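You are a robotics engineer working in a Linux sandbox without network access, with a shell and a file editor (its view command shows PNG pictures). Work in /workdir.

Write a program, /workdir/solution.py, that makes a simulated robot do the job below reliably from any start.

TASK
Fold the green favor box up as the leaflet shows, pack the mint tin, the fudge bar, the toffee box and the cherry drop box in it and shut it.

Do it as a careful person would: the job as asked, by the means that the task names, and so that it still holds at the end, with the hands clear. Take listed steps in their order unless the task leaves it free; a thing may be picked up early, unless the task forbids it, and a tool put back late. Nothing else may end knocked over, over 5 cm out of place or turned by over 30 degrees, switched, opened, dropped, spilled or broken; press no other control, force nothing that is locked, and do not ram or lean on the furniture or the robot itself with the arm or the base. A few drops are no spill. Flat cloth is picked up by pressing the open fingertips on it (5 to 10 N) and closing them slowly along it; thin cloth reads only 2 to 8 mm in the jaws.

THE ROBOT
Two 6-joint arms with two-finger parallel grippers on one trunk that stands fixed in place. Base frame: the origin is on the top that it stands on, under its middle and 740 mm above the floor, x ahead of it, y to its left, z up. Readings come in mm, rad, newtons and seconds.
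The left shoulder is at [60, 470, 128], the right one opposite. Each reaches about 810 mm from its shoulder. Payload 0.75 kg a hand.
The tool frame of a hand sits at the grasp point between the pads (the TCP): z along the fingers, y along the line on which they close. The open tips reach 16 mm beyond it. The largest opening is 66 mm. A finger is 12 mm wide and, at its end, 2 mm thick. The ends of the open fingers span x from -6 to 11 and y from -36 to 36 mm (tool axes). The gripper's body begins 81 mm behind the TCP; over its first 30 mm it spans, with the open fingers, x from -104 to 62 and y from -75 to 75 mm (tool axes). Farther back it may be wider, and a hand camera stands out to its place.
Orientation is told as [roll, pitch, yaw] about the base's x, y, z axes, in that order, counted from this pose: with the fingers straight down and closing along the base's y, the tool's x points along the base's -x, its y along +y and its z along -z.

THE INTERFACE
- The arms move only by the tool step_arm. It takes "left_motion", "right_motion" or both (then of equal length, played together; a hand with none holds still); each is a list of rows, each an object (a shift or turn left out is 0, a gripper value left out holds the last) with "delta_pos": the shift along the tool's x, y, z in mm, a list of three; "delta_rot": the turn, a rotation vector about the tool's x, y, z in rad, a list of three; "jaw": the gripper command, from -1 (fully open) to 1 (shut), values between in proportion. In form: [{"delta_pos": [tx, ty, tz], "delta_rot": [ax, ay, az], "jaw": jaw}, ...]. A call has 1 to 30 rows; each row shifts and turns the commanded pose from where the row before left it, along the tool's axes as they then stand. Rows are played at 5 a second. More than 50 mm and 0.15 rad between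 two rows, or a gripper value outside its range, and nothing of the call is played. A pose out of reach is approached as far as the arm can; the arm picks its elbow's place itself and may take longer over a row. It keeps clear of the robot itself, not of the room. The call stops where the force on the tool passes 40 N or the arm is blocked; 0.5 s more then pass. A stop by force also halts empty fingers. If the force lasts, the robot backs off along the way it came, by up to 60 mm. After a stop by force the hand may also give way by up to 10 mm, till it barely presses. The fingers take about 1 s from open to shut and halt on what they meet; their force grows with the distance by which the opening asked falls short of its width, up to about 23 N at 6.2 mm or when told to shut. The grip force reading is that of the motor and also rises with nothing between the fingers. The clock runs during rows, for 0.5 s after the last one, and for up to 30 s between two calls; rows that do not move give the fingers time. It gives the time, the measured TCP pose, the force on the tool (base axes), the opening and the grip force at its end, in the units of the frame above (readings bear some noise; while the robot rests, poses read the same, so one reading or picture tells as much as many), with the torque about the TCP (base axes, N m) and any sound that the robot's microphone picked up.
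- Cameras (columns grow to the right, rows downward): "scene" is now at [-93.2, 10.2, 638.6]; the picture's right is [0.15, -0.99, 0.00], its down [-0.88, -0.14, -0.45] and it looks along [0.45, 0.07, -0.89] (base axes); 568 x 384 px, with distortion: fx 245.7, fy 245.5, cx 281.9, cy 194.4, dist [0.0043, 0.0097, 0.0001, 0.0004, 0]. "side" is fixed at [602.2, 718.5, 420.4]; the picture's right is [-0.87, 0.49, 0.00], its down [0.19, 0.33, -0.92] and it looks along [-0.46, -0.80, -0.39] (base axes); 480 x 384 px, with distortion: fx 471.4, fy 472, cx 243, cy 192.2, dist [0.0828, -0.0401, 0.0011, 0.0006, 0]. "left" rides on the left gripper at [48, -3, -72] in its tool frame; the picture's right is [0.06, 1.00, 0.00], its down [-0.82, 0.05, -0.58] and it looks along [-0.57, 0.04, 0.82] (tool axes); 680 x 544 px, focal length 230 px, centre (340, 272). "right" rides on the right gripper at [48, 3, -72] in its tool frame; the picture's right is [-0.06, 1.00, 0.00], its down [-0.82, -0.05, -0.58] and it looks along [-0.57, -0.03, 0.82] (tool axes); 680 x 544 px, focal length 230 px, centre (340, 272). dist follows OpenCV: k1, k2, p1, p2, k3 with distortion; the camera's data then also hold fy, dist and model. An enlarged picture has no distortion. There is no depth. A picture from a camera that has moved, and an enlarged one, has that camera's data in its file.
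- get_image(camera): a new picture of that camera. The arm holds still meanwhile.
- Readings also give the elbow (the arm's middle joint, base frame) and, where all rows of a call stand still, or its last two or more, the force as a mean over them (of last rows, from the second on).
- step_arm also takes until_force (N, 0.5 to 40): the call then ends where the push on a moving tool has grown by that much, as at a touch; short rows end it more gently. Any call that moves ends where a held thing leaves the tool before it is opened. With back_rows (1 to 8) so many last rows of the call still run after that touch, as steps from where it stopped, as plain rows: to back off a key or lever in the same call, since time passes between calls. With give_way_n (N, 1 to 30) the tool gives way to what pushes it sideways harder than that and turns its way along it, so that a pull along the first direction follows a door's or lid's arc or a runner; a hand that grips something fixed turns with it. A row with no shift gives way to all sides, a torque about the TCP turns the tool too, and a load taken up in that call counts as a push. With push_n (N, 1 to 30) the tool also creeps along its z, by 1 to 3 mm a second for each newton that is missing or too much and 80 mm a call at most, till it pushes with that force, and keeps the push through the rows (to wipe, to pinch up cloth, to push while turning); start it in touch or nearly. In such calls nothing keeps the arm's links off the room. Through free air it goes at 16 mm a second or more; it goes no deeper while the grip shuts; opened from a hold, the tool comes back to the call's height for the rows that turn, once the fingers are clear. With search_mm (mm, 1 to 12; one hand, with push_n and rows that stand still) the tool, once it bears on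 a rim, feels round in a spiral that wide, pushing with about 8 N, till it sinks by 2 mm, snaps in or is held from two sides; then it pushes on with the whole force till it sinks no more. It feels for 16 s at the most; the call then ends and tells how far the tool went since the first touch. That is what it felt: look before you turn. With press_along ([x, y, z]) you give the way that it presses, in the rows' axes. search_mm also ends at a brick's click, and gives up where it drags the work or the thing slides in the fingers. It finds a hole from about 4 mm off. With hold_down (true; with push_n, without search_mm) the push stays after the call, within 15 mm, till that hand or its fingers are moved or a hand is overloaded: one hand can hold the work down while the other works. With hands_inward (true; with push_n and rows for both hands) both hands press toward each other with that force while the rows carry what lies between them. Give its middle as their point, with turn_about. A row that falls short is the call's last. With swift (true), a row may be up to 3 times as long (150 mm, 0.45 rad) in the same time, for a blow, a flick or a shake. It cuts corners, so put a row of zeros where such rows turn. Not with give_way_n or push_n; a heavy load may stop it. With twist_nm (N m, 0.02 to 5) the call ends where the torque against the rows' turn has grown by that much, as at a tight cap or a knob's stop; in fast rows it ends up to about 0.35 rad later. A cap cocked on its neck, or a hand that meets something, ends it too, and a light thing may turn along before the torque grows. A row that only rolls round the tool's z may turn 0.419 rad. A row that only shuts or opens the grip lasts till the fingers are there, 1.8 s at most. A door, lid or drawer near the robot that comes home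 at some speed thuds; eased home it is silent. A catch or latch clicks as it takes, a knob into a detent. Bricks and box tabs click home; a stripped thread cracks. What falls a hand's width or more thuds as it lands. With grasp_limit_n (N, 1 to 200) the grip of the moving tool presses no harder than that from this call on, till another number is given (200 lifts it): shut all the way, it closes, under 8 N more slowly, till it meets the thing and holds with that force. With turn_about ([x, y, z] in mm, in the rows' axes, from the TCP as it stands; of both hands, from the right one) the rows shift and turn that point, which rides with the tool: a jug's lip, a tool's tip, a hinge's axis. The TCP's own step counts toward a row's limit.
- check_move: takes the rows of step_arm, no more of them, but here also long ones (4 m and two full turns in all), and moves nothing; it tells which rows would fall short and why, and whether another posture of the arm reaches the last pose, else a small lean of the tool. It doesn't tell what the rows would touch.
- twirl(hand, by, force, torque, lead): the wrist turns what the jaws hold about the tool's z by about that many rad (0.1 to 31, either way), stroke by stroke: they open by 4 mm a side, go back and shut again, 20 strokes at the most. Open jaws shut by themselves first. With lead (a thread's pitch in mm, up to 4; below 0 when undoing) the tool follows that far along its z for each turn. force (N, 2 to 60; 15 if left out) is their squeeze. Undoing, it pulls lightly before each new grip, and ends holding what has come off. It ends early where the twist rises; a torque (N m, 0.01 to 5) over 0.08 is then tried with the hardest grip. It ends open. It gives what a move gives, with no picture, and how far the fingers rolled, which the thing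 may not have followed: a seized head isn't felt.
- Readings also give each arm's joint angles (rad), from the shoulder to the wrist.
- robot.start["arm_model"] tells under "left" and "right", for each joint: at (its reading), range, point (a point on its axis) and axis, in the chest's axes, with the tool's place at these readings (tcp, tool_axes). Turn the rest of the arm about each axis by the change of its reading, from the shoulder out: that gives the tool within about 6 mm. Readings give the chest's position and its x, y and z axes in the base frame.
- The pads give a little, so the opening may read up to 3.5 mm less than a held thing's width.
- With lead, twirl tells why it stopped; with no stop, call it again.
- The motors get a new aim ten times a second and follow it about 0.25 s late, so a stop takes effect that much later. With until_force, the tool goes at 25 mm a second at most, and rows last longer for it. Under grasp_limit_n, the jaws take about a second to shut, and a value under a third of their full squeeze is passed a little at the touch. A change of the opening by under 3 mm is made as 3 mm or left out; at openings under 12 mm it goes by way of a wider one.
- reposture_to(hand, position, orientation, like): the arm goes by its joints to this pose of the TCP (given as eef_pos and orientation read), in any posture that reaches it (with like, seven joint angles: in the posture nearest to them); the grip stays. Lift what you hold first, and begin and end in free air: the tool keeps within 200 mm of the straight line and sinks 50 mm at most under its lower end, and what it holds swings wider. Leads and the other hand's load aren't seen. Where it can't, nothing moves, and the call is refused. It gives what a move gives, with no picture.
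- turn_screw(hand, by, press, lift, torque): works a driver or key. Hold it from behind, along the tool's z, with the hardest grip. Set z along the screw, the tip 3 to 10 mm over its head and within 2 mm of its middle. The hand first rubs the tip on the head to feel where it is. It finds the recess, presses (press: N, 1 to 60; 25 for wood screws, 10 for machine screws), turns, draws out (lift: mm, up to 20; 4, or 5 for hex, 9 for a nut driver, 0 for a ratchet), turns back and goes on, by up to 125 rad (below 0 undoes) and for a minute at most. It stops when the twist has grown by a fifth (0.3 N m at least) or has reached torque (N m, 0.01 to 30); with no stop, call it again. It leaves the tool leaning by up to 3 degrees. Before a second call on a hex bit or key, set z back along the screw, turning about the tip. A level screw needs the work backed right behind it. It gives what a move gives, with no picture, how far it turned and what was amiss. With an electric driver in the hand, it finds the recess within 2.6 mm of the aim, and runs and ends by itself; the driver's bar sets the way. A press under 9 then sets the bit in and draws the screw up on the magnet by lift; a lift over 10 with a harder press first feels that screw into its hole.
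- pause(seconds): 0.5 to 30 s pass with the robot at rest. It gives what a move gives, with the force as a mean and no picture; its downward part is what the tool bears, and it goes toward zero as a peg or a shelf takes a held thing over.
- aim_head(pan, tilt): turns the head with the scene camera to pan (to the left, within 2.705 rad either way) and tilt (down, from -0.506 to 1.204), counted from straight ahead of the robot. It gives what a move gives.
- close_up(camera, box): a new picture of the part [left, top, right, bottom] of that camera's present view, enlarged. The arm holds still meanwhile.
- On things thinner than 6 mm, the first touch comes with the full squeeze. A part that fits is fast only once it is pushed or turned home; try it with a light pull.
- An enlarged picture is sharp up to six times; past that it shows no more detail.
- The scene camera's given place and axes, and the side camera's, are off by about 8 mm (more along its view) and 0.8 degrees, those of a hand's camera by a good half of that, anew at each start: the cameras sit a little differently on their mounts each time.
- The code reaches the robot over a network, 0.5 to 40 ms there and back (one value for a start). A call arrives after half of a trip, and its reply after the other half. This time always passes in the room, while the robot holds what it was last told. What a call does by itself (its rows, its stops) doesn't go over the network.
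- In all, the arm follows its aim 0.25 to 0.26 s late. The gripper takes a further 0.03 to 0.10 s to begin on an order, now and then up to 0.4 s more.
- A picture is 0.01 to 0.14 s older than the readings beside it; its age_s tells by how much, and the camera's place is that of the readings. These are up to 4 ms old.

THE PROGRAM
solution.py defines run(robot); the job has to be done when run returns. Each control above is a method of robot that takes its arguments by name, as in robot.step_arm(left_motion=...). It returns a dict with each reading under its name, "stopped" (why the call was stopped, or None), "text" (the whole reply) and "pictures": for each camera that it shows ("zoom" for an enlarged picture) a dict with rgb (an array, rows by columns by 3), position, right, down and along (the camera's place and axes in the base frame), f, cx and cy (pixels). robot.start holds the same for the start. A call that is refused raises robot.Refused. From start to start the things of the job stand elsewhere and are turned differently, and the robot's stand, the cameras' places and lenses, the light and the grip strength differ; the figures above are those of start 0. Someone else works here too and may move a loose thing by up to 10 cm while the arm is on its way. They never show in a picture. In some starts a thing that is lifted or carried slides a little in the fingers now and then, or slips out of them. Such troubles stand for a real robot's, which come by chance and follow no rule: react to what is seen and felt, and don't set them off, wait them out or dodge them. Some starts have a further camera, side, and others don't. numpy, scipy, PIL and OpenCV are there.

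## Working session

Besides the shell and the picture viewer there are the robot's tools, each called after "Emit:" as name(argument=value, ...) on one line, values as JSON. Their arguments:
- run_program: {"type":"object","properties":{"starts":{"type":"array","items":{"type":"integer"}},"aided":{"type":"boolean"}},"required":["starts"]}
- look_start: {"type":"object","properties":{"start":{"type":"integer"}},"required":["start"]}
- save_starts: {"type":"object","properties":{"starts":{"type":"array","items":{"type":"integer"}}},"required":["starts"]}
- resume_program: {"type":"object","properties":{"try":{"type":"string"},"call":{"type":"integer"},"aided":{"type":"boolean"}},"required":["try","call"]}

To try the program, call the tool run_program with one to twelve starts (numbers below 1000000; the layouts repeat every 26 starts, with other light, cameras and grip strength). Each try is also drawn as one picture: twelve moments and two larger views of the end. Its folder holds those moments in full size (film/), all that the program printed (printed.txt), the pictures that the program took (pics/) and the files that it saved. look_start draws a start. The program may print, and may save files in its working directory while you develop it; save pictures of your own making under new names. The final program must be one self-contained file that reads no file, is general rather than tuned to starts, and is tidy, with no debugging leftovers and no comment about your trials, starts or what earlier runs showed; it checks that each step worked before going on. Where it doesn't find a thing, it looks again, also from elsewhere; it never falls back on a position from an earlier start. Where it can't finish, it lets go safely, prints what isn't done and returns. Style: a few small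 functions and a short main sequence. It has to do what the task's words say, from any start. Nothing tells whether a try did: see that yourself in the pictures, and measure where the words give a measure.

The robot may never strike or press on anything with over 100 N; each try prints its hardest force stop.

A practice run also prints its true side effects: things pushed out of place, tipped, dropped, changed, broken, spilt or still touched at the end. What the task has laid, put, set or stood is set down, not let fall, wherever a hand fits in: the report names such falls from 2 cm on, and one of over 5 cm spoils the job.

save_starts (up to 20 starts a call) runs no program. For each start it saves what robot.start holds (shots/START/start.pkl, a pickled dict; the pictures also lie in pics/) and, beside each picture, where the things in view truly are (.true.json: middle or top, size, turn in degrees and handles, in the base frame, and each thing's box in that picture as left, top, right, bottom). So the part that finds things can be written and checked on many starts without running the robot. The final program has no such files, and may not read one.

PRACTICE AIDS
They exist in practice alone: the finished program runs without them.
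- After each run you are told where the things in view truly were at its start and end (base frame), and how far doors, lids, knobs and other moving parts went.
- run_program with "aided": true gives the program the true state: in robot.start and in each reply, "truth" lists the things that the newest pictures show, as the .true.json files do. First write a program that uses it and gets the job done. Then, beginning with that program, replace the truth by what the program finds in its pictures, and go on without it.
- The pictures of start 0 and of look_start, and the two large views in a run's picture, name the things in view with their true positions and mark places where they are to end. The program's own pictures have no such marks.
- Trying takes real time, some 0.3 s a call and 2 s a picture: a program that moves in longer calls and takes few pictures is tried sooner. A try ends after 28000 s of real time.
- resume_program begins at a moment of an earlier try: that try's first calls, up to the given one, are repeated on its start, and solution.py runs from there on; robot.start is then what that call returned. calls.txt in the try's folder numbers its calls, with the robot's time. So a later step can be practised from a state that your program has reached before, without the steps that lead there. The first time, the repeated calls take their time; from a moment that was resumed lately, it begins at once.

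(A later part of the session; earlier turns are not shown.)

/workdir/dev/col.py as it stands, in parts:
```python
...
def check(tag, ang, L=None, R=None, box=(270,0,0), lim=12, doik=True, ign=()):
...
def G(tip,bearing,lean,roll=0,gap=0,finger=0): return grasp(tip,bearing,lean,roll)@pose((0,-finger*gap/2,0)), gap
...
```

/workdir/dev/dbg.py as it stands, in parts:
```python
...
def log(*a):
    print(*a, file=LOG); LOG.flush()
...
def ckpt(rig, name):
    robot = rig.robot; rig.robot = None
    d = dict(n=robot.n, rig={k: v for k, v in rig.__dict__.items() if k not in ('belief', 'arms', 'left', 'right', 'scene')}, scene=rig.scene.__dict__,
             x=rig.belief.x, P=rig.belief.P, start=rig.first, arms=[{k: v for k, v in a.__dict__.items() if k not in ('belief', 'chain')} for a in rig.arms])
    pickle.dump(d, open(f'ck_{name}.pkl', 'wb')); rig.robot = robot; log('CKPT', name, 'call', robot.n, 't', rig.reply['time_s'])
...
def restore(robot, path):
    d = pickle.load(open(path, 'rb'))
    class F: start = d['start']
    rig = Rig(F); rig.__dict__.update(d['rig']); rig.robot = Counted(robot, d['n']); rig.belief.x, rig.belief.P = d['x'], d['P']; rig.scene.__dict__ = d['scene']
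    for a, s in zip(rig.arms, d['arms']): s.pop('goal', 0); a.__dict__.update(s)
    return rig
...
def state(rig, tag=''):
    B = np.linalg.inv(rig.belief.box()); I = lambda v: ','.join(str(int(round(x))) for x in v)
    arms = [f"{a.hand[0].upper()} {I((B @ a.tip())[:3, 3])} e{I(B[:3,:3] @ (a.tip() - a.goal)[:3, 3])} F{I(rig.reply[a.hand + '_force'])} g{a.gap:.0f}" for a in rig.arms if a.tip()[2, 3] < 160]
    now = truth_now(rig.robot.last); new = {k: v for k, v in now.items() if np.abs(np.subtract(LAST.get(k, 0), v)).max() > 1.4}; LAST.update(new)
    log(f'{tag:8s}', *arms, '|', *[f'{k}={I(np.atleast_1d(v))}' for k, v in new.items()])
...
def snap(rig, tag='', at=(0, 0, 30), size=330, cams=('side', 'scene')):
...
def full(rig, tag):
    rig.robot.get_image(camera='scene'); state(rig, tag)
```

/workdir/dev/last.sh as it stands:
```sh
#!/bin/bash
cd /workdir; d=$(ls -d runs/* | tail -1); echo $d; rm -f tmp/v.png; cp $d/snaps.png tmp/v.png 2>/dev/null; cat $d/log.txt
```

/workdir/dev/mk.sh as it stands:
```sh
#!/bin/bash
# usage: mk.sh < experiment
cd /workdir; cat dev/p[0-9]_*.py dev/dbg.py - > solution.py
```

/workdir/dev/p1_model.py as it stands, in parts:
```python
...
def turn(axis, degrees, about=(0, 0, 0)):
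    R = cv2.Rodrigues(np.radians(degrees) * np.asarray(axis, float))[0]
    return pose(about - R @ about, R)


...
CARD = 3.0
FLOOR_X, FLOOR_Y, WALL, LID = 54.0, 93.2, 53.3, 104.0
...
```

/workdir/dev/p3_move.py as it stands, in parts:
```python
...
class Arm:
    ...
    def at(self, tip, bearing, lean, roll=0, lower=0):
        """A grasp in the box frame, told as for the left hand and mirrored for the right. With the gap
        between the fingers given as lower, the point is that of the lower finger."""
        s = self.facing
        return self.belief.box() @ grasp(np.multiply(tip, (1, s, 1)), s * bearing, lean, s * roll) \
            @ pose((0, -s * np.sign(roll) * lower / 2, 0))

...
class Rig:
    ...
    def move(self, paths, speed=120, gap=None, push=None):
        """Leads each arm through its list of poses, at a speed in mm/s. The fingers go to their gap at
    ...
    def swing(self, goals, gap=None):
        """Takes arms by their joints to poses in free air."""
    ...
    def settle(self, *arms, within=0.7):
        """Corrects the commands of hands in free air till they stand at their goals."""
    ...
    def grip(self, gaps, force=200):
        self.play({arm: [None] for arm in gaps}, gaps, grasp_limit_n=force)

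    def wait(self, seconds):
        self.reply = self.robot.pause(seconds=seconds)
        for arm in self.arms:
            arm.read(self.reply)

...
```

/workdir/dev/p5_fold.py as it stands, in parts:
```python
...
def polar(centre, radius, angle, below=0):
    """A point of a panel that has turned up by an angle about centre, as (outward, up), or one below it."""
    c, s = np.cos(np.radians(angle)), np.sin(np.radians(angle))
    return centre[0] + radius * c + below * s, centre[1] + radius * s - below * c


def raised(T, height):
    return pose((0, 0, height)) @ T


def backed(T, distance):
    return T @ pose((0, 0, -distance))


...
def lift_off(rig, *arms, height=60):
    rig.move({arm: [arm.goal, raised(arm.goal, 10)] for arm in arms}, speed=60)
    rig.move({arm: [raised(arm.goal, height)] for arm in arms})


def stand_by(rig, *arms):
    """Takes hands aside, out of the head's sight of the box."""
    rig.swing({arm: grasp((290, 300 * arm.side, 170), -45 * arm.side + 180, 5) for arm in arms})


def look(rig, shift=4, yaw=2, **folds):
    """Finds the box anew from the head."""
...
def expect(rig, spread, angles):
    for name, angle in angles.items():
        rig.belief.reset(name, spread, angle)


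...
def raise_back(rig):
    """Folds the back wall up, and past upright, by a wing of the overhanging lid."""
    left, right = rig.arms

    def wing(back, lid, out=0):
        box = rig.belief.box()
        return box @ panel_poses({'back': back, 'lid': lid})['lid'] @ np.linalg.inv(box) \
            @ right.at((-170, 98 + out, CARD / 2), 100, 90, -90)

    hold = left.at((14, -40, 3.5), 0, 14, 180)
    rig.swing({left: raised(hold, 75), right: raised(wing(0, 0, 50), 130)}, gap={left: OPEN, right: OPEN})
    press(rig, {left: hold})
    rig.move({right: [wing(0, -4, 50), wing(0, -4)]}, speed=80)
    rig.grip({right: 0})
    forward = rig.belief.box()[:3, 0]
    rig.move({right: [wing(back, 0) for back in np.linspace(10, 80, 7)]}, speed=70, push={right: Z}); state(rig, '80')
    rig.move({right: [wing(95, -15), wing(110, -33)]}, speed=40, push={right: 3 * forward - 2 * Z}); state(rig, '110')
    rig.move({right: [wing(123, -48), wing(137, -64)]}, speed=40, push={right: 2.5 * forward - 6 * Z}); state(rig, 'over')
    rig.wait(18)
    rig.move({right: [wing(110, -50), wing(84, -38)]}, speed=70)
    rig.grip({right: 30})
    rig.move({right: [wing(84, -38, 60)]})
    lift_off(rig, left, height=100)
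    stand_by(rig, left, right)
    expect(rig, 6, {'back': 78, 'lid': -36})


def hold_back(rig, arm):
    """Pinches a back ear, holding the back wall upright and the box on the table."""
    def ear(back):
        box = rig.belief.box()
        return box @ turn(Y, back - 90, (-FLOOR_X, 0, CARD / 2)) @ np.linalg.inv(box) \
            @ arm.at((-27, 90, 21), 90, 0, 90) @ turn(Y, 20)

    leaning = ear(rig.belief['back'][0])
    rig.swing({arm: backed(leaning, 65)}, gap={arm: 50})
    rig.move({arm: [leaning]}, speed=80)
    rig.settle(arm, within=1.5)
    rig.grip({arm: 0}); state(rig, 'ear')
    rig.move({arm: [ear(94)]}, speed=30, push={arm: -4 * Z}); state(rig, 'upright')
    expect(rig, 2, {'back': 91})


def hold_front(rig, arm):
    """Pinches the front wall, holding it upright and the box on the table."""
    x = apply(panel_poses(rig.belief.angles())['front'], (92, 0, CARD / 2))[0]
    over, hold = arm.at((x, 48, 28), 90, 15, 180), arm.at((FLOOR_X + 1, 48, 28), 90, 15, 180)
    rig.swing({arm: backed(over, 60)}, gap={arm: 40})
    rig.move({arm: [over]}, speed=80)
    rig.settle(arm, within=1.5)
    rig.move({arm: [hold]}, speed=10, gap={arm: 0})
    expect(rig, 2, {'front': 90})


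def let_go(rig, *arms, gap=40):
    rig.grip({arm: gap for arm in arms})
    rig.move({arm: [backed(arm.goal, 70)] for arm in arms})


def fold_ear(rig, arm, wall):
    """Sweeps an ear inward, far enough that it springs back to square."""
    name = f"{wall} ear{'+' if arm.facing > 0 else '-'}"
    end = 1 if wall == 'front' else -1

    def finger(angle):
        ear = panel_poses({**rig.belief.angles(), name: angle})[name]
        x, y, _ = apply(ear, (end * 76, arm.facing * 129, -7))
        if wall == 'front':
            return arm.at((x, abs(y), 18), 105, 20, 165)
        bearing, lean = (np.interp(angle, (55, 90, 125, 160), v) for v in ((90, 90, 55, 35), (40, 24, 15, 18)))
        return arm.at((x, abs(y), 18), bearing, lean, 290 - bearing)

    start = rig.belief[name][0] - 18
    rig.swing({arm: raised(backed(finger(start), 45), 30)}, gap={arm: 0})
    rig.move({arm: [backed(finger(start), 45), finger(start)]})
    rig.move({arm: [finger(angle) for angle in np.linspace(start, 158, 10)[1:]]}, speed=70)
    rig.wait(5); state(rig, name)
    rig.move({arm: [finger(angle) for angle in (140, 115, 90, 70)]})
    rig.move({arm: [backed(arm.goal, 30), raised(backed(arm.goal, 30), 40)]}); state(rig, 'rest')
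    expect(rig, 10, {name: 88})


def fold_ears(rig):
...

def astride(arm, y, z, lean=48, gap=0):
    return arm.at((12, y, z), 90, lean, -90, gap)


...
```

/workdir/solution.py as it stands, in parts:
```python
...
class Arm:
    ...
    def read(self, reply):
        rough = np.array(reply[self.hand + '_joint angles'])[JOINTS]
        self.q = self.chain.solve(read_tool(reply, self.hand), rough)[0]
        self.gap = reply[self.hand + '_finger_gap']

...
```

```bash
cd /workdir; dev/last.sh
```

```text
runs/034_start24
lifted   L 11,-221,8 e-1,1,1 F0,0,-6 g0 R 53,51,41 e-1,0,-4 F2,8,-1 g2 | box=228,0,14,-182,6 mint =26,-306,9,116 fudge=167,-274,9,-66 toffe=63,251,9,23 cherr=72,339,9,111 front ear+=93 front=86 outer+=3 back ear+=86 back=74
up       L 13,-101,74 e1,1,1 F-3,6,1 g48 R 52,51,28 e-1,3,0 F-1,-9,9 g2 | box=229,-2,2,-182,0 inner-=6 top-=7 front=90 outer-=89 front ear-=91 back ear-=89 outer+=1
down     L 12,-72,43 e0,1,5 F-2,6,3 g48 R 52,50,28 e-1,3,0 F-2,-9,9 g2 | top-=59 inner-=52 back ear-=99
CKPT astride call 126 t 255.4
gap 42   L 12,-71,23 e0,3,5 F-2,5,2 g43 R 52,50,28 e-1,3,0 F-2,-7,8 g2 | inner-=90 top-=49 back ear-=92
gap 38   L 12,-75,17 e0,1,7 F-1,-4,10 g38 R 52,50,28 e-1,2,0 F-2,-8,9 g2 | inner-=101 top-=46 back ear-=89
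gap 28   L 13,-77,15 e1,4,5 F0,-9,1 g30 R 52,49,28 e-1,1,0 F-1,-2,7 g2 | box=229,0,2,-182,0 inner-=110 top-=44 back=76
gap 20   L 14,-81,15 e2,4,3 F1,-9,0 g23 R 53,48,28 e-1,0,0 F0,-1,5 g2 | inner-=114 top-=46
gap 14   L 15,-85,15 e3,3,-1 F1,-13,-2 g17 R 53,47,28 e0,-1,0 F0,0,4 g2 | box=228,2,2,-181,0 inner-=117 top-=52 back=78
CKPT in call 141 t 265.9
pinch 4  L 15,-85,16 e3,3,0 F0,-10,-1 g20 R 53,46,28 e0,-1,0 F-1,4,3 g2 | inner-=113
dragged  L 14,-86,9 e2,4,4 F1,-8,9 g19 R 53,46,28 e0,-2,0 F0,0,5 g2 | inner-=115 top-=54
drag 4   L 14,-86,9 e2,4,4 F1,-8,9 g19 R 53,46,28 e0,-2,0 F0,0,5 g2 |
up       L 14,-89,18 e2,1,0 F0,-3,-6 g16 R 53,46,28 e0,-2,0 F0,0,7 g2 | inner-=121 top-=51 back=80
pinch 9  L 13,-89,18 e1,1,0 F0,-2,-1 g10 R 53,46,28 e0,-2,0 F0,0,9 g2 | top-=55
dragged  L 13,-90,14 e1,0,9 F1,2,19 g9 R 53,46,28 e-1,-1,0 F0,-1,7 g2 | inner-=120 top-=60
drag 9   L 13,-90,14 e1,0,9 F1,2,19 g9 R 53,46,28 e-1,-1,0 F0,-1,7 g2 |
up       L 14,-89,18 e2,1,0 F1,-1,-5 g16 R 53,46,28 e0,-1,0 F0,0,8 g2 | front ear-=90 top-=55
pinch 23 L 14,-89,19 e2,1,1 F2,-5,0 g8 R 53,46,28 e0,-1,0 F-1,0,10 g2 | inner-=122 top-=58
dragged  L 13,-90,18 e1,0,13 F-1,4,34 g8 R 53,46,28 e0,-1,0 F0,-2,9 g2 | inner-=120 top-=60
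drag 23  L 13,-90,18 e1,0,13 F-1,4,34 g8 R 53,46,28 e0,-1,0 F0,-2,9 g2 |
up       L 14,-89,17 e2,1,-1 F0,0,-4 g16 R 53,46,28 e0,-1,0 F0,0,7 g2 | top-=53
open     L 14,-89,19 e2,1,1 F0,-2,-4 g41 R 53,46,28 e0,-1,0 F0,0,8 g2 | inner-=107 top-=49
```

View /workdir/tmp/v.png

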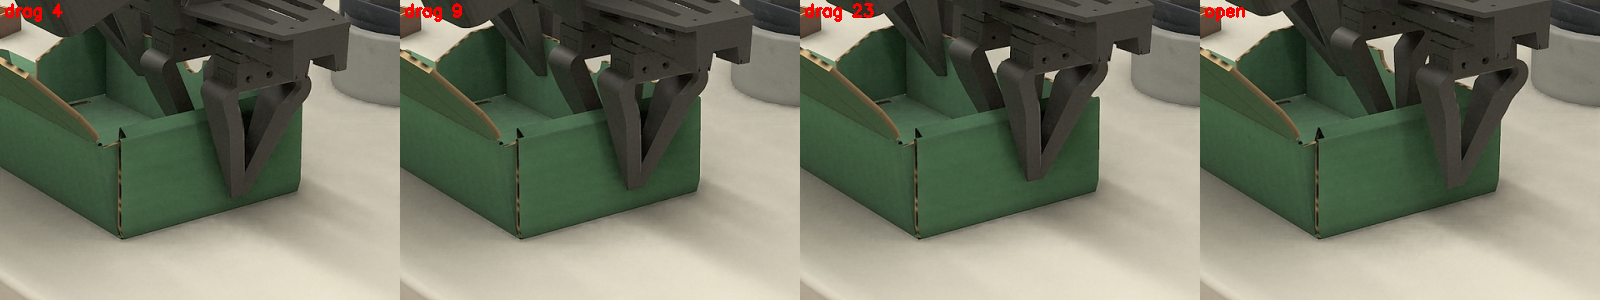

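```bash
cd /workdir; cat > tmp/e.py <<'EOF'
def experiment(robot):
    rig = restore(robot, '/workdir/runs/032_start24/ck_astride.pkl'); L, R = rig.arms; arm = R
    box = rig.belief.box(); full(rig, 'now')
    L.aim = L.q.copy()
    rig.move({L: [L.goal]}); full(rig, 'relax')
    rig.move({L: [box @ turn(Y, -4.5, (-54, 0, 1.5)) @ np.linalg.inv(box) @ L.goal]}, speed=30); full(rig, 'back off')
    rig.move({R: [astride(R, 103, 48, 25, 48), astride(R, 106, 44, 25, 48)]}, speed=40); full(rig, 'near')
    rig.move({R: [astride(R, 104, 36, 15, 48)]}, speed=40); full(rig, 'near2'); ckpt(rig, 'top')
    for gap, y, z in ((46, 98, 28), (44, 95, 18), (40, 95, 8), (30, 95, 7), (22, 95, 7), (16, 94, 7), (11, 93, 7)):
        rig.move({arm: [astride(arm, y, z, 1, gap)]}, speed=40, gap={arm: gap}); rig.wait(0.5); full(rig, f'gap {gap}')
    rig.grip({arm: 0}); snap(rig, 'shut', (0, 90, 40), 200, ('side', 'right'))
    rig.grip({arm: 40}); snap(rig, 'open', (0, 90, 40), 200, ('side', 'right'))
EOF
dev/mk.sh < tmp/e.py
```

```text
(no output)
```

Emit:
resume_program(try="032_start24", call=137, aided=true)

```text
start 24: the program ran to its end; ended at 303 s after 37 calls; force stops 0; side effects: favour box left back ear is still touched; picture: runs/035_start24/film.png
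truly, at the start (base frame, mm): green favor box middle [223.0, -11.0, 2.0], turned 93.0 degrees; mint tin middle [26.0, -306.0, 9.0], turned 116.0 degrees; green favor box inside top [219.0, -11.0, 3.0], turned 93.0 degrees; fudge bar middle [167.0, -274.0, 9.0], turned -66.0 degrees; toffee box middle [62.0, 231.0, 9.0], turned -8.0 degrees; cherry drop box middle [72.0, 339.0, 9.0], turned 111.0 degrees; green favor box left front ear middle [308.0, -120.0, 2.0], turned to -0.0 degrees (shut 90.0, open 0.0); green favor box right front ear middle [296.0, 107.0, 2.0], turned to -0.0 degrees (shut 90.0, open 0.0); green favor box left outer wall middle [230.0, -131.0, 2.0], turned to -0.0 degrees (shut 90.0, open 0.0); green favor box left wall top middle [231.0, -161.0, 2.0], turned to 0.0 degrees (shut 90.0, open 0.0); green favor box left inner wall middle [233.0, -190.0, 2.0], turned to 0.0 degrees (shut 90.0, open 0.0); green favor box right outer wall middle [216.0, 109.0, 2.0], turned to -0.0 degrees (shut 90.0, open 0.0); green favor box right wall top middle [215.0, 139.0, 2.0], turned to 0.0 degrees (shut 90.0, open 0.0); green favor box front wall middle [303.0, -7.0, 2.0], turned to 0.0 degrees (shut 90.0, open 0.0); green favor box right inner wall middle [213.0, 168.0, 2.0], turned to 0.0 degrees (shut 90.0, open 0.0); green favor box left back ear middle [150.0, -129.0, 2.0], turned to 0.0 degrees (shut 90.0, open 0.0)
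truly, at the end (base frame, mm): green favor box middle [245.0, -3.0, 6.0], turned -81.0 degrees; mint tin middle [26.0, -306.0, 9.0], turned 116.0 degrees; green favor box inside top [249.0, -3.0, 7.0], turned -81.0 degrees; fudge bar middle [167.0, -274.0, 9.0], turned -66.0 degrees; toffee box middle [63.0, 251.0, 9.0], turned 23.0 degrees; cherry drop box middle [72.0, 339.0, 9.0], turned 111.0 degrees; green favor box left back ear middle [262.0, 94.0, 33.0], turned to 80.3 degrees (shut 90.0, open 0.0); green favor box right front ear middle [228.0, -97.0, 31.0], turned to 89.4 degrees (shut 90.0, open 0.0); green favor box right inner wall middle [258.0, -89.0, 34.0], turned to 97.8 degrees (shut 90.0, open 0.0); green favor box right outer wall middle [259.0, -96.0, 32.0], turned to 89.5 degrees (shut 90.0, open 0.0); green favor box left outer wall middle [226.0, 115.0, 7.0], turned to 0.9 degrees (shut 90.0, open 0.0); green favor box left front ear middle [200.0, 80.0, 32.0], turned to 91.1 degrees (shut 90.0, open 0.0); green favor box right wall top middle [258.0, -93.0, 59.0], turned to 81.4 degrees (shut 90.0, open 0.0); green favor box left wall top middle [222.0, 145.0, 7.0], turned to 0.7 degrees (shut 90.0, open 0.0); green favor box right back ear middle [290.0, -88.0, 32.0], turned to 89.4 degrees (shut 90.0, open 0.0); green favor box front wall middle [190.0, -12.0, 32.0], turned to 88.1 degrees (shut 90.0, open 0.0)
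truly, parts that move: green favor box left front ear turns from 90 (shut) to 0 (open) degrees: -0 at the start, -0 to 91.3 on the way, 91.1 at the end; green favor box right front ear turns from 90 (shut) to 0 (open) degrees: -0 at the start, -0 to 92.6 on the way, 89.4 at the end; green favor box left outer wall turns from 90 (shut) to 0 (open) degrees: -0 at the start, -0 to 0.9 on the way, 0.9 at the end; green favor box left wall top turns from 90 (shut) to 0 (open) degrees: 0 at the start, 0 to 0.8 on the way, 0.7 at the end; green favor box left inner wall turns from 90 (shut) to 0 (open) degrees: 0 at the start, 0 to 0.5 on the way, 0.5 at the end; green favor box right outer wall turns from 90 (shut) to 0 (open) degrees: -0 at the start, -0 to 90.4 on the way, 89.5 at the end; green favor box right wall top turns from 90 (shut) to 0 (open) degrees: 0 at the start, 0 to 97.9 on the way, 81.4 at the end; green favor box front wall turns from 90 (shut) to 0 (open) degrees: 0 at the start, 0 to 88.2 on the way, 88.1 at the end
```

```bash
cd /workdir; dev/last.sh
```

```text
runs/035_start24
now      L -33,-92,18 e-4,-4,2 F2,10,11 g2 R 10,72,40 e-2,-1,2 F-3,-7,4 g48 | box=228,7,2,-181,0 mint =26,-306,9,116 fudge=167,-274,9,-66 toffe=63,251,9,23 cherr=72,339,9,111 top+=67 back ear-=91 inner+=46 outer+=90 front ear+=92 front ear-=91
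relax    L -34,-92,19 e0,0,0 F1,2,1 g2 R 10,72,39 e-2,-1,2 F-2,-7,2 g48 |
back off L -34,-92,21 e1,-1,1 F0,-1,-6 g2 R 10,72,39 e-2,-1,1 F-2,-6,1 g48 | top+=70 back ear-=89 inner+=44
near     L -34,-92,22 e0,0,1 F0,-1,-4 g2 R 12,84,53 e0,0,-2 F4,6,0 g48 | top+=66 inner+=35 outer+=73
near2    L -35,-92,22 e0,0,2 F1,-1,-4 g2 R 11,81,43 e-1,0,1 F-3,-6,2 g48 | top+=76 inner+=39 outer+=78
CKPT top call 146 t 283.9
gap 46   L -35,-91,23 e0,1,3 F0,-3,-4 g2 R 11,75,29 e-1,0,1 F-2,-6,1 g48 | top+=91 outer+=90 front=88
gap 44   L -35,-91,24 e0,1,4 F0,-3,-4 g2 R 12,74,18 e0,1,0 F2,0,4 g44 | inner+=44 outer+=88 top+=98 front ear+=89
gap 40   L -36,-90,24 e-1,1,4 F0,-2,-4 g2 R 10,75,9 e-2,0,0 F1,2,4 g40 | box=230,4,4,-180,2 inner+=49
gap 30   L -35,-89,25 e0,3,5 F0,-4,-4 g2 R 11,81,6 e-1,1,-1 F4,9,-2 g30 | inner+=61
STOP stopped in row 1 (right hand): the held thing left the tool; the commanded pose is now the measured one
gap 22   L -35,-89,26 e1,0,0 F0,1,-1 g2 R 11,83,8 e-1,-1,1 F-1,-3,-2 g22 | inner+=89 top+=77
gap 16   L -36,-90,26 e0,0,0 F0,0,1 g2 R 12,87,6 e0,1,-1 F1,4,-2 g16 | inner+=99 top+=80 back=85
  SOUND ['heard: click, click']
gap 11   L -35,-90,25 e0,0,0 F-1,0,0 g2 R 12,87,7 e0,0,0 F3,7,-3 g11 | box=230,4,6,-181,1
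shut     L -35,-90,25 e0,0,0 F0,1,0 g2 R 13,87,7 e1,0,0 F4,8,0 g8 |
open     L -35,-90,25 e1,0,0 F0,1,0 g2 R 13,88,7 e1,0,0 F3,7,-2 g40 | box=245,-3,6,-171,0 back ear-=80 back ear+=89
```

```bash
cd /workdir; tail -12 runs/028_start24/solution.py; cat runs/028_start24/log.txt | cut -c1-170 | head -20; python3 - <<'EOF'
import re
s=open('dev/p5_fold.py').read()
old=s[s.index("    rig.move({right: [wing(123, -48), wing(137, -64)]}"):s.index("    rig.grip({right: 30})\n    rig.move({right: [wing(84, -38, 60)]})")]
new='''    rig.move({right: [wing(123, -48), wing(137, -62)]}, speed=40, push={right: 2.5 * forward - 6 * Z}); full(rig, '137')
    rig.move({right: [wing(150, -68)]}, speed=20, push={right: -15 * Z}); full(rig, 'over')
    rig.wait(18); full(rig, 'waited')
    rig.move({right: [wing(135, -60), wing(110, -50), wing(88, -38)]}, speed=70)
'''
s=s.replace(old,new).replace("wing(84, -38, 60)","wing(88, -38, 60)").replace("{'back': 78, 'lid': -36}","{'back': 86, 'lid': -38, 'back ear+': -14, 'back ear-': -14}")
open('dev/p5_fold.py','w').write(s)
EOF
cat > tmp/e.py <<'EOF'
def experiment(robot):
    rig = restore(robot, '/workdir/runs/026_start24/ck_turned.pkl'); L, R = rig.arms
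    raise_back(rig); full(rig, 'rest'); look(rig, 8, 4); ckpt(rig, 'back')
EOF
dev/mk.sh < tmp/e.py
```

```text
    _play(self, rows, gap)
    for arm in rows:
        TRACE.append(dict(hand=arm.hand, q=arm.q.copy(), aim=arm.aim.copy(), sent=arm.chain.solve(arm.command, arm.aim)[0], heading=arm.heading.copy(), push=arm.push.copy(), t=self.reply['time_s'], F=self.reply[arm.hand + '_force'], tip=arm.tip(), n=len(rows[arm])))
    pickle.dump(TRACE, open('trace.pkl', 'wb'))
Rig.play = play
def experiment(robot):
    rig = restore(robot, '/workdir/runs/026_start24/ck_turned.pkl'); L, R = rig.arms
    expect(rig, 5, {'front': 90, 'front ear+': -14, 'front ear-': -14})
    raise_back(rig); look(rig, 8, 4); snap(rig, 'back', (-30, 0, 60), 500); ckpt(rig, 'back')
    fold_ears(rig); ckpt(rig, 'ears')
    hold_back(rig, L); let_go(rig, R); stand_by(rig, R); snap(rig, 'held', (0, 0, 30), 350); ckpt(rig, 'held')
    fold_side(rig, R, L); let_go(rig, L); stand_by(rig, L, R); snap(rig, 'end', (0, 0, 30), 350); ckpt(rig, 'side')
80       L 15,41,4 e1,1,1 F2,-6,16 g65 R -74,96,116 e0,-2,0 F8,8,-6 g2 | box=262,4,2,-181,0 mint =26,-306,9,116 fudge=167,-274,9,-66 toffe=63,251,9,23 cherr=72,339,9,111 
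110      L 15,41,4 e1,1,1 F2,-7,16 g65 R -50,95,118 e0,-3,6 F13,6,1 g3 | back=95 lid=-10
over     L 15,41,4 e1,1,1 F1,-6,16 g65 R -30,94,100 e3,-4,2 F3,-2,14 g2 | back=135 lid=-62
look 0.72 [ 263.2    1.4    0.     0.     0.  -182.3] {'front': 86, 'back': 78, 'lid': -30, 'front ear+': -14, 'front ear-': -14}
back     | front ear-=-14
CKPT back call 76 t 154.5
held     L 55,-42,30 e0,3,2 F-4,6,0 g2 | front=90 back=78 lid=-34
slid     L 52,-45,29 e-3,0,1 F4,-4,11 g2 | box=231,4,2,-181,0
STOP stopped in row 8 (right hand): the force on the tool passed its limit at 42 N (the readings are from after the stop); the commanded pose is now the measured one
~~~~~~~^^^^^
  File "solution.py", line 837, in fold_ears
    fold_ear(rig, arm, wall)
    ~~~~~~~~^^^^^^^^^^^^^^^^
  File "solution.py", line 822, in fold_ear
    rig.move({arm: [finger(angle) for angle in np.linspace(start, 160, 10)[1:]]}, speed=70)
    ~~~~~~~~^^^^^^^^^^^^^^^^^^^^^^^^^^^^^^^^^^^^^^^^^^^^^^^^^^^^^^^^^^^^^^^^^^^^^^^^^^^^^^^
  File "solution.py", line 555, in move
    self.play({arm: plan[1:] for arm, plan in plans.items()}, gap)
    ~~~~~~~~~^^^^^^^^^^^^^^^^^^^^^^^^^^^^^^^^^^^^^^^^^^^^^^^^^^^^^
  File "solution.py", line 959, in play
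```

Emit:
resume_program(try="026_start24", call=57, aided=true)

```text
start 24: the program ran to its end; ended at 157 s after 22 calls; force stops 0; side effects: none; picture: runs/036_start24/film.png
truly, at the start (base frame, mm): green favor box middle [223.0, -11.0, 2.0], turned 93.0 degrees; mint tin middle [26.0, -306.0, 9.0], turned 116.0 degrees; green favor box inside top [219.0, -11.0, 3.0], turned 93.0 degrees; fudge bar middle [167.0, -274.0, 9.0], turned -66.0 degrees; toffee box middle [62.0, 231.0, 9.0], turned -8.0 degrees; cherry drop box middle [72.0, 339.0, 9.0], turned 111.0 degrees; green favor box left front ear middle [308.0, -120.0, 2.0], turned to -0.0 degrees (shut 90.0, open 0.0); green favor box right front ear middle [296.0, 107.0, 2.0], turned to -0.0 degrees (shut 90.0, open 0.0); green favor box left outer wall middle [230.0, -131.0, 2.0], turned to -0.0 degrees (shut 90.0, open 0.0); green favor box left wall top middle [231.0, -161.0, 2.0], turned to 0.0 degrees (shut 90.0, open 0.0); green favor box left inner wall middle [233.0, -190.0, 2.0], turned to 0.0 degrees (shut 90.0, open 0.0); green favor box right outer wall middle [216.0, 109.0, 2.0], turned to -0.0 degrees (shut 90.0, open 0.0); green favor box right wall top middle [215.0, 139.0, 2.0], turned to 0.0 degrees (shut 90.0, open 0.0); green favor box front wall middle [303.0, -7.0, 2.0], turned to 0.0 degrees (shut 90.0, open 0.0); green favor box right inner wall middle [213.0, 168.0, 2.0], turned to 0.0 degrees (shut 90.0, open 0.0); green favor box left back ear middle [150.0, -129.0, 2.0], turned to 0.0 degrees (shut 90.0, open 0.0)
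truly, at the end (base frame, mm): green favor box middle [263.0, 4.0, 2.0], turned -92.0 degrees; mint tin middle [26.0, -306.0, 9.0], turned 116.0 degrees; green favor box inside top [267.0, 4.0, 3.0], turned -92.0 degrees; fudge bar middle [167.0, -274.0, 9.0], turned -66.0 degrees; toffee box middle [63.0, 251.0, 9.0], turned 23.0 degrees; cherry drop box middle [72.0, 339.0, 9.0], turned 111.0 degrees; green favor box left inner wall middle [268.0, 183.0, 2.0], turned to -0.0 degrees (shut 90.0, open 0.0); green favor box right inner wall middle [258.0, -175.0, 2.0], turned to -0.0 degrees (shut 90.0, open 0.0); green favor box right lid wing middle [355.0, -100.0, 94.0], turned to -1.5 degrees (shut 90.0, open 0.0); green favor box left lid wing middle [361.0, 103.0, 94.0], turned to 0.2 degrees (shut 90.0, open 0.0); green favor box left wall top middle [267.0, 154.0, 2.0], turned to -0.0 degrees (shut 90.0, open 0.0); green favor box right wall top middle [259.0, -146.0, 2.0], turned to -0.0 degrees (shut 90.0, open 0.0); green favor box right back ear middle [328.0, -108.0, 25.0], turned to -29.3 degrees (shut 90.0, open 0.0); green favor box left back ear middle [334.0, 113.0, 25.0], turned to -29.3 degrees (shut 90.0, open 0.0); green favor box left outer wall middle [266.0, 124.0, 2.0], turned to 0.0 degrees (shut 90.0, open 0.0); green favor box left front ear middle [205.0, 119.0, 26.0], turned to -14.1 degrees (shut 90.0, open 0.0)
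truly, parts that move: green favor box left front ear turns from 90 (shut) to 0 (open) degrees: -0 at the start, -14.2 to -0 on the way, -14.1 at the end; green favor box right front ear turns from 90 (shut) to 0 (open) degrees: -0 at the start, -14.2 to -0 on the way, -14.1 at the end; green favor box left outer wall turns from 90 (shut) to 0 (open) degrees: -0 at the start, -0 to 0.1 on the way, 0 at the end; green favor box left wall top turns from 90 (shut) to 0 (open) degrees: 0 at the start, 0 to 0 on the way, -0 at the end; green favor box left inner wall turns from 90 (shut) to 0 (open) degrees: 0 at the start, 0 to 0 on the way, -0 at the end; green favor box right outer wall turns from 90 (shut) to 0 (open) degrees: -0 at the start, -0 to 0.2 on the way, 0.2 at the end; green favor box right wall top turns from 90 (shut) to 0 (open) degrees: 0 at the start, 0 to 0 on the way, -0 at the end; green favor box front wall turns from 90 (shut) to 0 (open) degrees: 0 at the start, 0 to 88 on the way, 87 at the end
```

```bash
cd /workdir; dev/last.sh
```

```text
runs/036_start24
80       L 14,40,4 e0,0,1 F2,-4,14 g66 R -74,96,116 e0,-2,0 F9,8,-6 g2 | box=262,4,2,-182,0 mint =26,-306,9,116 fudge=167,-274,9,-66 toffe=63,251,9,23 cherr=72,339,9,111 wing+=-2 front=88 front ear+=-14 back=75 lid=5
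110      L 15,40,4 e1,0,1 F1,-3,14 g66 R -50,95,118 e0,-3,6 F13,6,1 g3 | back=95 lid=-10
137      L 15,40,4 e1,0,1 F1,-4,14 g66 R -28,94,100 e3,-4,2 F3,0,13 g2 | back=135 lid=-60
over     L 15,40,4 e1,0,1 F2,-3,14 g66 R -17,93,94 e0,-5,4 F3,11,20 g2 | back=145 back ear+=-22 lid=-65
waited   L 14,41,4 e0,1,1 F2,-7,14 g65 R -12,95,87 e5,-3,-3 F-1,14,14 g2 | box=263,2,2,-182,0 back=154 back ear+=-55 lid=-73
rest     | box=263,4,2,-182,0 back ear+=-29 back ear-=-29 front ear-=-14
look 0.52 [ 264.     1.4    0.    -0.     0.  -182.2] {'front': 88, 'back': 82, 'lid': -30, 'back ear+': -14, 'back ear-': -14}
CKPT back call 79 t 157.1
```

```bash
cd /workdir; python3 - <<'EOF'
s=open('dev/p5_fold.py').read()
old=s[s.index("    rig.move({right: [wing(135, -60), wing(110, -50), wing(88, -38)]}"):s.index("    lift_off(rig, left, height=100)")]
new='''    rig.move({right: [wing(135, -60), wing(104, -48)]}, speed=70)
    rig.grip({right: 50}); full(rig, 'open')
    rig.move({right: [wing(92, -42), wing(92, -42, 60)]}, speed=70); full(rig, 'out')
'''
s=s.replace(old,new).replace("'back ear+': -14, 'back ear-': -14}","'back ear+': -25, 'back ear-': -25}").replace("{'back': 86, 'lid': -38,","{'back': 88, 'lid': -42,")
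open('dev/p5_fold.py','w').write(s)
s=open('dev/dbg.py').read()
s=s.replace("    rig.robot.get_image(camera='scene'); state(rig, tag)","""    t = rig.robot.get_image(camera='side')['truth'] if 'side' in rig.first['pictures'] else []
    rig.robot.get_image(camera='scene'); rig.robot.last = {'truth': t + rig.robot.last['truth']}; state(rig, tag)""")
open('dev/dbg.py','w').write(s)
EOF
cat > tmp/e.py <<'EOF'
def experiment(robot):
    rig = restore(robot, '/workdir/runs/026_start24/ck_turned.pkl'); L, R = rig.arms
    expect(rig, 5, {'front': 90, 'front ear+': -14, 'front ear-': -14})
    raise_back(rig); full(rig, 'rest'); look(rig, 8, 4); ckpt(rig, 'back'); rig.wait(20); full(rig, 'later')
EOF
dev/mk.sh < tmp/e.py
```

```text
(no output)
```

Emit:
resume_program(try="026_start24", call=57, aided=true)

```text
start 24: the program ran to its end; ended at 179 s after 33 calls; force stops 0; side effects: none; picture: runs/037_start24/film.png
truly, at the start (base frame, mm): green favor box middle [223.0, -11.0, 2.0], turned 93.0 degrees; mint tin middle [26.0, -306.0, 9.0], turned 116.0 degrees; green favor box inside top [219.0, -11.0, 3.0], turned 93.0 degrees; fudge bar middle [167.0, -274.0, 9.0], turned -66.0 degrees; toffee box middle [62.0, 231.0, 9.0], turned -8.0 degrees; cherry drop box middle [72.0, 339.0, 9.0], turned 111.0 degrees; green favor box left front ear middle [308.0, -120.0, 2.0], turned to -0.0 degrees (shut 90.0, open 0.0); green favor box right front ear middle [296.0, 107.0, 2.0], turned to -0.0 degrees (shut 90.0, open 0.0); green favor box left outer wall middle [230.0, -131.0, 2.0], turned to -0.0 degrees (shut 90.0, open 0.0); green favor box left wall top middle [231.0, -161.0, 2.0], turned to 0.0 degrees (shut 90.0, open 0.0);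 green favor box left inner wall middle [233.0, -190.0, 2.0], turned to 0.0 degrees (shut 90.0, open 0.0); green favor box right outer wall middle [216.0, 109.0, 2.0], turned to -0.0 degrees (shut 90.0, open 0.0); green favor box right wall top middle [215.0, 139.0, 2.0], turned to 0.0 degrees (shut 90.0, open 0.0); green favor box front wall middle [303.0, -7.0, 2.0], turned to 0.0 degrees (shut 90.0, open 0.0); green favor box right inner wall middle [213.0, 168.0, 2.0], turned to 0.0 degrees (shut 90.0, open 0.0); green favor box left back ear middle [150.0, -129.0, 2.0], turned to 0.0 degrees (shut 90.0, open 0.0)
truly, at the end (base frame, mm): green favor box middle [262.0, 4.0, 2.0], turned -92.0 degrees; mint tin middle [26.0, -306.0, 9.0], turned 116.0 degrees; green favor box inside top [266.0, 4.0, 3.0], turned -92.0 degrees; fudge bar middle [167.0, -274.0, 9.0], turned -66.0 degrees; toffee box middle [63.0, 251.0, 9.0], turned 23.0 degrees; cherry drop box middle [72.0, 339.0, 9.0], turned 111.0 degrees; green favor box left inner wall middle [268.0, 183.0, 2.0], turned to -0.0 degrees (shut 90.0, open 0.0); green favor box right lid wing middle [352.0, -100.0, 93.0], turned to -1.3 degrees (shut 90.0, open 0.0); green favor box right inner wall middle [256.0, -175.0, 2.0], turned to -0.0 degrees (shut 90.0, open 0.0); green favor box left lid wing middle [358.0, 102.0, 94.0], turned to 0.2 degrees (shut 90.0, open 0.0); green favor box left wall top middle [267.0, 154.0, 2.0], turned to -0.0 degrees (shut 90.0, open 0.0); green favor box right wall top middle [257.0, -146.0, 2.0], turned to -0.0 degrees (shut 90.0, open 0.0); green favor box right back ear middle [326.0, -108.0, 26.0], turned to -32.0 degrees (shut 90.0, open 0.0); green favor box left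 back ear middle [333.0, 112.0, 26.0], turned to -32.0 degrees (shut 90.0, open 0.0); green favor box left front ear middle [205.0, 119.0, 26.0], turned to -14.1 degrees (shut 90.0, open 0.0); green favor box left outer wall middle [266.0, 124.0, 2.0], turned to 0.0 degrees (shut 90.0, open 0.0)
truly, parts that move: green favor box left front ear turns from 90 (shut) to 0 (open) degrees: -0 at the start, -14.2 to -0 on the way, -14.1 at the end; green favor box right front ear turns from 90 (shut) to 0 (open) degrees: -0 at the start, -14.2 to -0 on the way, -14.1 at the end; green favor box left outer wall turns from 90 (shut) to 0 (open) degrees: -0 at the start, -0 to 0.1 on the way, 0 at the end; green favor box left wall top turns from 90 (shut) to 0 (open) degrees: 0 at the start, 0 to 0 on the way, -0 at the end; green favor box left inner wall turns from 90 (shut) to 0 (open) degrees: 0 at the start, 0 to 0 on the way, -0 at the end; green favor box right outer wall turns from 90 (shut) to 0 (open) degrees: -0 at the start, -0 to 0.2 on the way, 0.1 at the end; green favor box right wall top turns from 90 (shut) to 0 (open) degrees: 0 at the start, 0 to 0 on the way, -0 at the end; green favor box front wall turns from 90 (shut) to 0 (open) degrees: 0 at the start, 0 to 88 on the way, 87.1 at the end
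```

```bash
cd /workdir; dev/last.sh
```

```text
runs/037_start24
80       L 15,40,4 e1,0,1 F0,-6,16 g65 R -75,96,116 e0,-2,0 F8,8,-6 g2 | box=262,4,2,-182,0 mint =26,-306,9,116 fudge=167,-274,9,-66 toffe=63,251,9,23 cherr=72,339,9,111 wing+=-2 front=88 front ear+=-14 back=74 lid=6
110      L 15,40,4 e1,0,1 F1,-5,15 g65 R -50,95,118 e0,-3,5 F11,5,2 g3 | back=95 lid=-10
137      L 15,40,4 e1,0,1 F0,-5,15 g65 R -28,94,101 e3,-4,2 F2,1,13 g2 | back=135 lid=-60
over     L 15,40,4 e1,0,1 F1,-4,15 g65 R -16,93,94 e0,-5,4 F1,11,20 g2 | back=146 back ear+=-23 lid=-65
waited   L 14,41,5 e0,1,1 F1,-1,12 g65 R -12,95,86 e5,-3,-4 F-1,14,14 g2 | box=262,2,2,-182,0 back=155 back ear+=-59 lid=-74
open     L 14,40,5 e0,0,1 F0,0,13 g65 R -78,97,108 e-2,-1,3 F-2,-1,1 g50 | back=88 back ear+=-32 lid=-41
out      L 14,40,5 e0,0,1 F0,0,14 g65 R -93,157,101 e0,-1,-2 F6,3,-5 g50 | front ear-=-14
rest     | box=262,4,2,-182,0 back ear-=-32
look 0.73 [ 263.5    1.2    0.    -0.     0.  -182.5] {'front': 86, 'back': 87, 'lid': -37, 'front ear+': -15, 'back ear+': -31, 'front ear-': -14, 'back ear-': -32}
CKPT back call 87 t 158.6
later    |
```

```bash
cd /workdir; cat > tmp/c.py <<'EOF'
exec(open('/workdir/dev/col.py').read())
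A={'front':88,'back':86,'lid':-38,'front ear+':90,'front ear-':90,'back ear+':88,'back ear-':88}
for b,l in ((120,65),(125,60),(115,70)):
  for x in (-75,-56):
    check(f'{b} {l} {x}',A,R=G((x,78,40),b,l,0),box=(230,0,180),ign=('back',))
EOF
python3 tmp/c.py
python3 - <<'EOF'
s=open('dev/p5_fold.py').read()
a=s.index("def hold_back("); b=s.index("def hold_front(")
s=s[:a]+s[b:]
s=s.replace('''    over, hold = arm.at((x, 48, 28), 90, 15, 180), arm.at((FLOOR_X + 1, 48, 28), 90, 15, 180)
''','''    over = arm.at((x, 48, 28), 90, 15, 180)
    box = rig.belief.box()
    hold = box @ turn(Y, 2.5, (FLOOR_X, 0, 0)) @ np.linalg.inv(box) @ arm.at((FLOOR_X, 48, 28), 90, 15, 180)
''').replace("expect(rig, 2, {'front': 90})","expect(rig, 2, {'front': 88})")
a=s.index("def astride(")
s=s[:a]+'''def right_back(rig, arm):
    """Nudges the back wall upright again: the inner walls roll over only between upright walls."""
    away, home = (arm.at((x, 78, 40), 120, 65) for x in (-76, -53))
    rig.swing({arm: raised(backed(away, 60), 20)})
    rig.move({arm: [backed(away, 45), away]})
    rig.move({arm: [home]}, speed=25); full(rig, 'nudged')
    rig.move({arm: [away, backed(away, 60), raised(backed(away, 60), 40)]}); full(rig, 'righted')


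def astride(arm, y, z, lean=48, gap=0):
    return arm.at((12, y, z), 90, lean, -90, gap)


def roll_side(rig, arm, other, heel):
    """Raises an outer wall and rolls its inner wall over the ears. The other hand holds the box, and tilts
    it about its far end, the heel, to let a finger under the card."""
    rig.swing({arm: astride(arm, 228, 60)}, gap={arm: 0})
    rig.move({arm: [astride(arm, 222, 7)]}, speed=80)
    rig.settle(arm, within=1.5)
    box, hold = rig.belief.box(), other.goal
    tilted = box @ turn(X, 5 * arm.facing, (0, -heel * arm.facing, 0)) @ np.linalg.inv(box) @ hold
    rig.move({other: [raised(tilted, 4)]}, speed=30); full(rig, 'lifted')
    rig.move({arm: [astride(arm, 188, 8)]}, speed=50)
    rig.move({other: [hold], arm: [astride(arm, 185, 20)]}, speed=30, push={other: -4 * Z})
    rig.move({arm: [astride(arm, 176, 42)]}, speed=60)
    rig.grip({arm: 48})
    rig.move({arm: [astride(arm, *polar((FLOOR_Y, 1.5), 89, a), 48, -48) for a in (55, 70, 85, 95)]}, speed=70); full(rig, 'up')
    rig.move({arm: [astride(arm, y, z, lean, 48) for y, z, lean in ((103, 48, 48), (98, 38, 45), (97, 36, 28), (97, 33, 10))]},
             speed=60); full(rig, 'down')


def lock_side(rig, arm):
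    for gap, y, z in ((44, 96, 18), (40, 96, 7), (30, 96, 7), (22, 96, 7), (16, 95, 7), (11, 95, 7)):
        rig.move({arm: [astride(arm, y, z, 1, gap)]}, speed=40, gap={arm: gap}); rig.wait(0.5); full(rig, f'gap {gap}')
    rig.grip({arm: 0}); full(rig, 'shut')
'''
open('dev/p5_fold.py','w').write(s)
EOF
cat > tmp/e.py <<'EOF'
def experiment(robot):
    rig = restore(robot, '/workdir/runs/037_start24/ck_back.pkl'); L, R = rig.arms
    fold_ears(rig); full(rig, 'ears'); right_back(rig, L); ckpt(rig, 'ears')
    roll_side(rig, L, R, 205); lock_side(rig, L); log(list(rig.reply)); let_go(rig, R); ckpt(rig, 'one')
    roll_side(rig, R, L, 95); lock_side(rig, R); let_go(rig, L, R, gap=30); stand_by(rig, L, R); full(rig, 'end'); snap(rig, 'end'); ckpt(rig, 'two')
EOF
dev/mk.sh < tmp/e.py
```

```text
120 65 -75 R:q[  33.   31.  106.   75.   70. -134.] r409 f+/wing+:-3 f+u/wing+:-3 f-/wing+:4 f-u/wing+:5
120 65 -56 R:q[  35.   29.  110.   76.   68. -136.] r393 f+/wing+:-5 f+u/wing+:-1 f-/wing+:-4 f-u/wing+:-6 rail/wing+:7 d405/wing+:11
125 60 -75 R:q[  34.   31.  102.   67.   71. -129.] r426 f+/wing+:-5 f+u/wing+:-8 f-/wing+:4 f-u/wing+:3 rail/wing+:8
125 60 -56 R:q[  36.   29.  106.   68.   69. -130.] r410 f+/wing+:-7 f+u/wing+:-4 f-/wing+:-5 f-u/wing+:-8 rail/wing+:1 d405/wing+:10
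115 70 -75 R:q[  32.   31.  111.   83.   70. -140.] r391 f+/wing+:0 f+u/wing+:1 f-/wing+:5 f-u/wing+:7 cam/table10
115 70 -56 R:q[  34.   29.  115.   85.   69. -142.] r375 f+/wing+:-3 f+u/wing+:3 f-/wing+:-4 f-u/wing+:-4 cam/table10
```

```bash
cd /workdir; python3 - <<'EOF'
s=open('dev/p5_fold.py').read()
a=s.index("def right_back("); b=s.index("def astride(")
s=s[:a]+'''def right_back(rig, arm):
    """Draws the back wall upright again by an ear: the inner walls roll over only between upright walls."""
    def ear(back):
        box = rig.belief.box()
        return box @ turn(Y, back - 90, (-FLOOR_X, 0, CARD / 2)) @ np.linalg.inv(box) \\
            @ arm.at((-27, 90, 24), 90, 0, 90) @ turn(Y, 20)

    rig.swing({arm: backed(ear(84), 65)}, gap={arm: 40})
    rig.move({arm: [ear(84)]}, speed=80)
    rig.grip({arm: 0}); full(rig, 'ear')
    rig.move({arm: [ear(95)]}, speed=30, push={arm: -3 * Z}); full(rig, 'upright')
    let_go(rig, arm); full(rig, 'righted')
    expect(rig, 2, {'back': 88})


'''+s[b:]
s=s.replace("state(rig, name)","full(rig, name)").replace("state(rig, 'rest')","full(rig, 'rest')")
open('dev/p5_fold.py','w').write(s)
EOF
dev/mk.sh < tmp/e.py
```

```text
(no output)
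```

Emit:
resume_program(try="037_start24", call=87, aided=true)

```text
start 24: the program ran to its end; ended at 347 s after 176 calls; force stops 0; side effects: none; picture: runs/038_start24/film.png
truly, at the start (base frame, mm): green favor box middle [223.0, -11.0, 2.0], turned 93.0 degrees; mint tin middle [26.0, -306.0, 9.0], turned 116.0 degrees; green favor box inside top [219.0, -11.0, 3.0], turned 93.0 degrees; fudge bar middle [167.0, -274.0, 9.0], turned -66.0 degrees; toffee box middle [62.0, 231.0, 9.0], turned -8.0 degrees; cherry drop box middle [72.0, 339.0, 9.0], turned 111.0 degrees; green favor box left front ear middle [308.0, -120.0, 2.0], turned to -0.0 degrees (shut 90.0, open 0.0); green favor box right front ear middle [296.0, 107.0, 2.0], turned to -0.0 degrees (shut 90.0, open 0.0); green favor box left outer wall middle [230.0, -131.0, 2.0], turned to -0.0 degrees (shut 90.0, open 0.0); green favor box left wall top middle [231.0, -161.0, 2.0], turned to 0.0 degrees (shut 90.0, open 0.0); green favor box left inner wall middle [233.0, -190.0, 2.0], turned to 0.0 degrees (shut 90.0, open 0.0); green favor box right outer wall middle [216.0, 109.0, 2.0], turned to -0.0 degrees (shut 90.0, open 0.0); green favor box right wall top middle [215.0, 139.0, 2.0], turned to 0.0 degrees (shut 90.0, open 0.0); green favor box front wall middle [303.0, -7.0, 2.0], turned to 0.0 degrees (shut 90.0, open 0.0); green favor box right inner wall middle [213.0, 168.0, 2.0], turned to 0.0 degrees (shut 90.0, open 0.0); green favor box left back ear middle [150.0, -129.0, 2.0], turned to 0.0 degrees (shut 90.0, open 0.0)
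truly, at the end (base frame, mm): green favor box middle [229.0, 2.0, 2.0], turned -91.0 degrees; mint tin middle [26.0, -306.0, 9.0], turned 116.0 degrees; green favor box inside top [233.0, 2.0, 3.0], turned -91.0 degrees; fudge bar middle [165.0, -269.0, 9.0], turned -65.0 degrees; toffee box middle [63.0, 251.0, 9.0], turned 23.0 degrees; cherry drop box middle [72.0, 339.0, 9.0], turned 111.0 degrees; green favor box right lid wing middle [317.0, -101.0, 94.0], turned to -1.1 degrees (shut 90.0, open 0.0); green favor box left lid wing middle [322.0, 101.0, 94.0], turned to -0.4 degrees (shut 90.0, open 0.0); green favor box left wall top middle [231.0, 92.0, 55.0], turned to 82.3 degrees (shut 90.0, open 0.0); green favor box right wall top middle [226.0, -88.0, 55.0], turned to 80.4 degrees (shut 90.0, open 0.0); green favor box right back ear middle [257.0, -89.0, 27.0], turned to 89.5 degrees (shut 90.0, open 0.0); green favor box left outer wall middle [231.0, 96.0, 28.0], turned to 89.5 degrees (shut 90.0, open 0.0); green favor box right outer wall middle [226.0, -91.0, 28.0], turned to 89.5 degrees (shut 90.0, open 0.0); green favor box left inner wall middle [231.0, 88.0, 29.0], turned to 96.8 degrees (shut 90.0, open 0.0); green favor box right inner wall middle [227.0, -84.0, 30.0], turned to 98.8 degrees (shut 90.0, open 0.0); green favor box left front ear middle [200.0, 93.0, 27.0], turned to 89.5 degrees (shut 90.0, open 0.0)
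truly, parts that move: green favor box left front ear turns from 90 (shut) to 0 (open) degrees: -0 at the start, -14.2 to 158.9 on the way, 89.5 at the end; green favor box right front ear turns from 90 (shut) to 0 (open) degrees: -0 at the start, -14.2 to 154.2 on the way, 89.5 at the end; green favor box left outer wall turns from 90 (shut) to 0 (open) degrees: -0 at the start, -0 to 90.5 on the way, 89.5 at the end; green favor box left wall top turns from 90 (shut) to 0 (open) degrees: 0 at the start, 0 to 98.5 on the way, 82.3 at the end; green favor box left inner wall turns from 90 (shut) to 0 (open) degrees: 0 at the start, 0 to 99.2 on the way, 96.8 at the end; green favor box right outer wall turns from 90 (shut) to 0 (open) degrees: -0 at the start, -0 to 90.5 on the way, 89.5 at the end; green favor box right wall top turns from 90 (shut) to 0 (open) degrees: 0 at the start, 0 to 99.2 on the way, 80.4 at the end; green favor box front wall turns from 90 (shut) to 0 (open) degrees: 0 at the start, 0 to 88 on the way, 87.8 at the end
```

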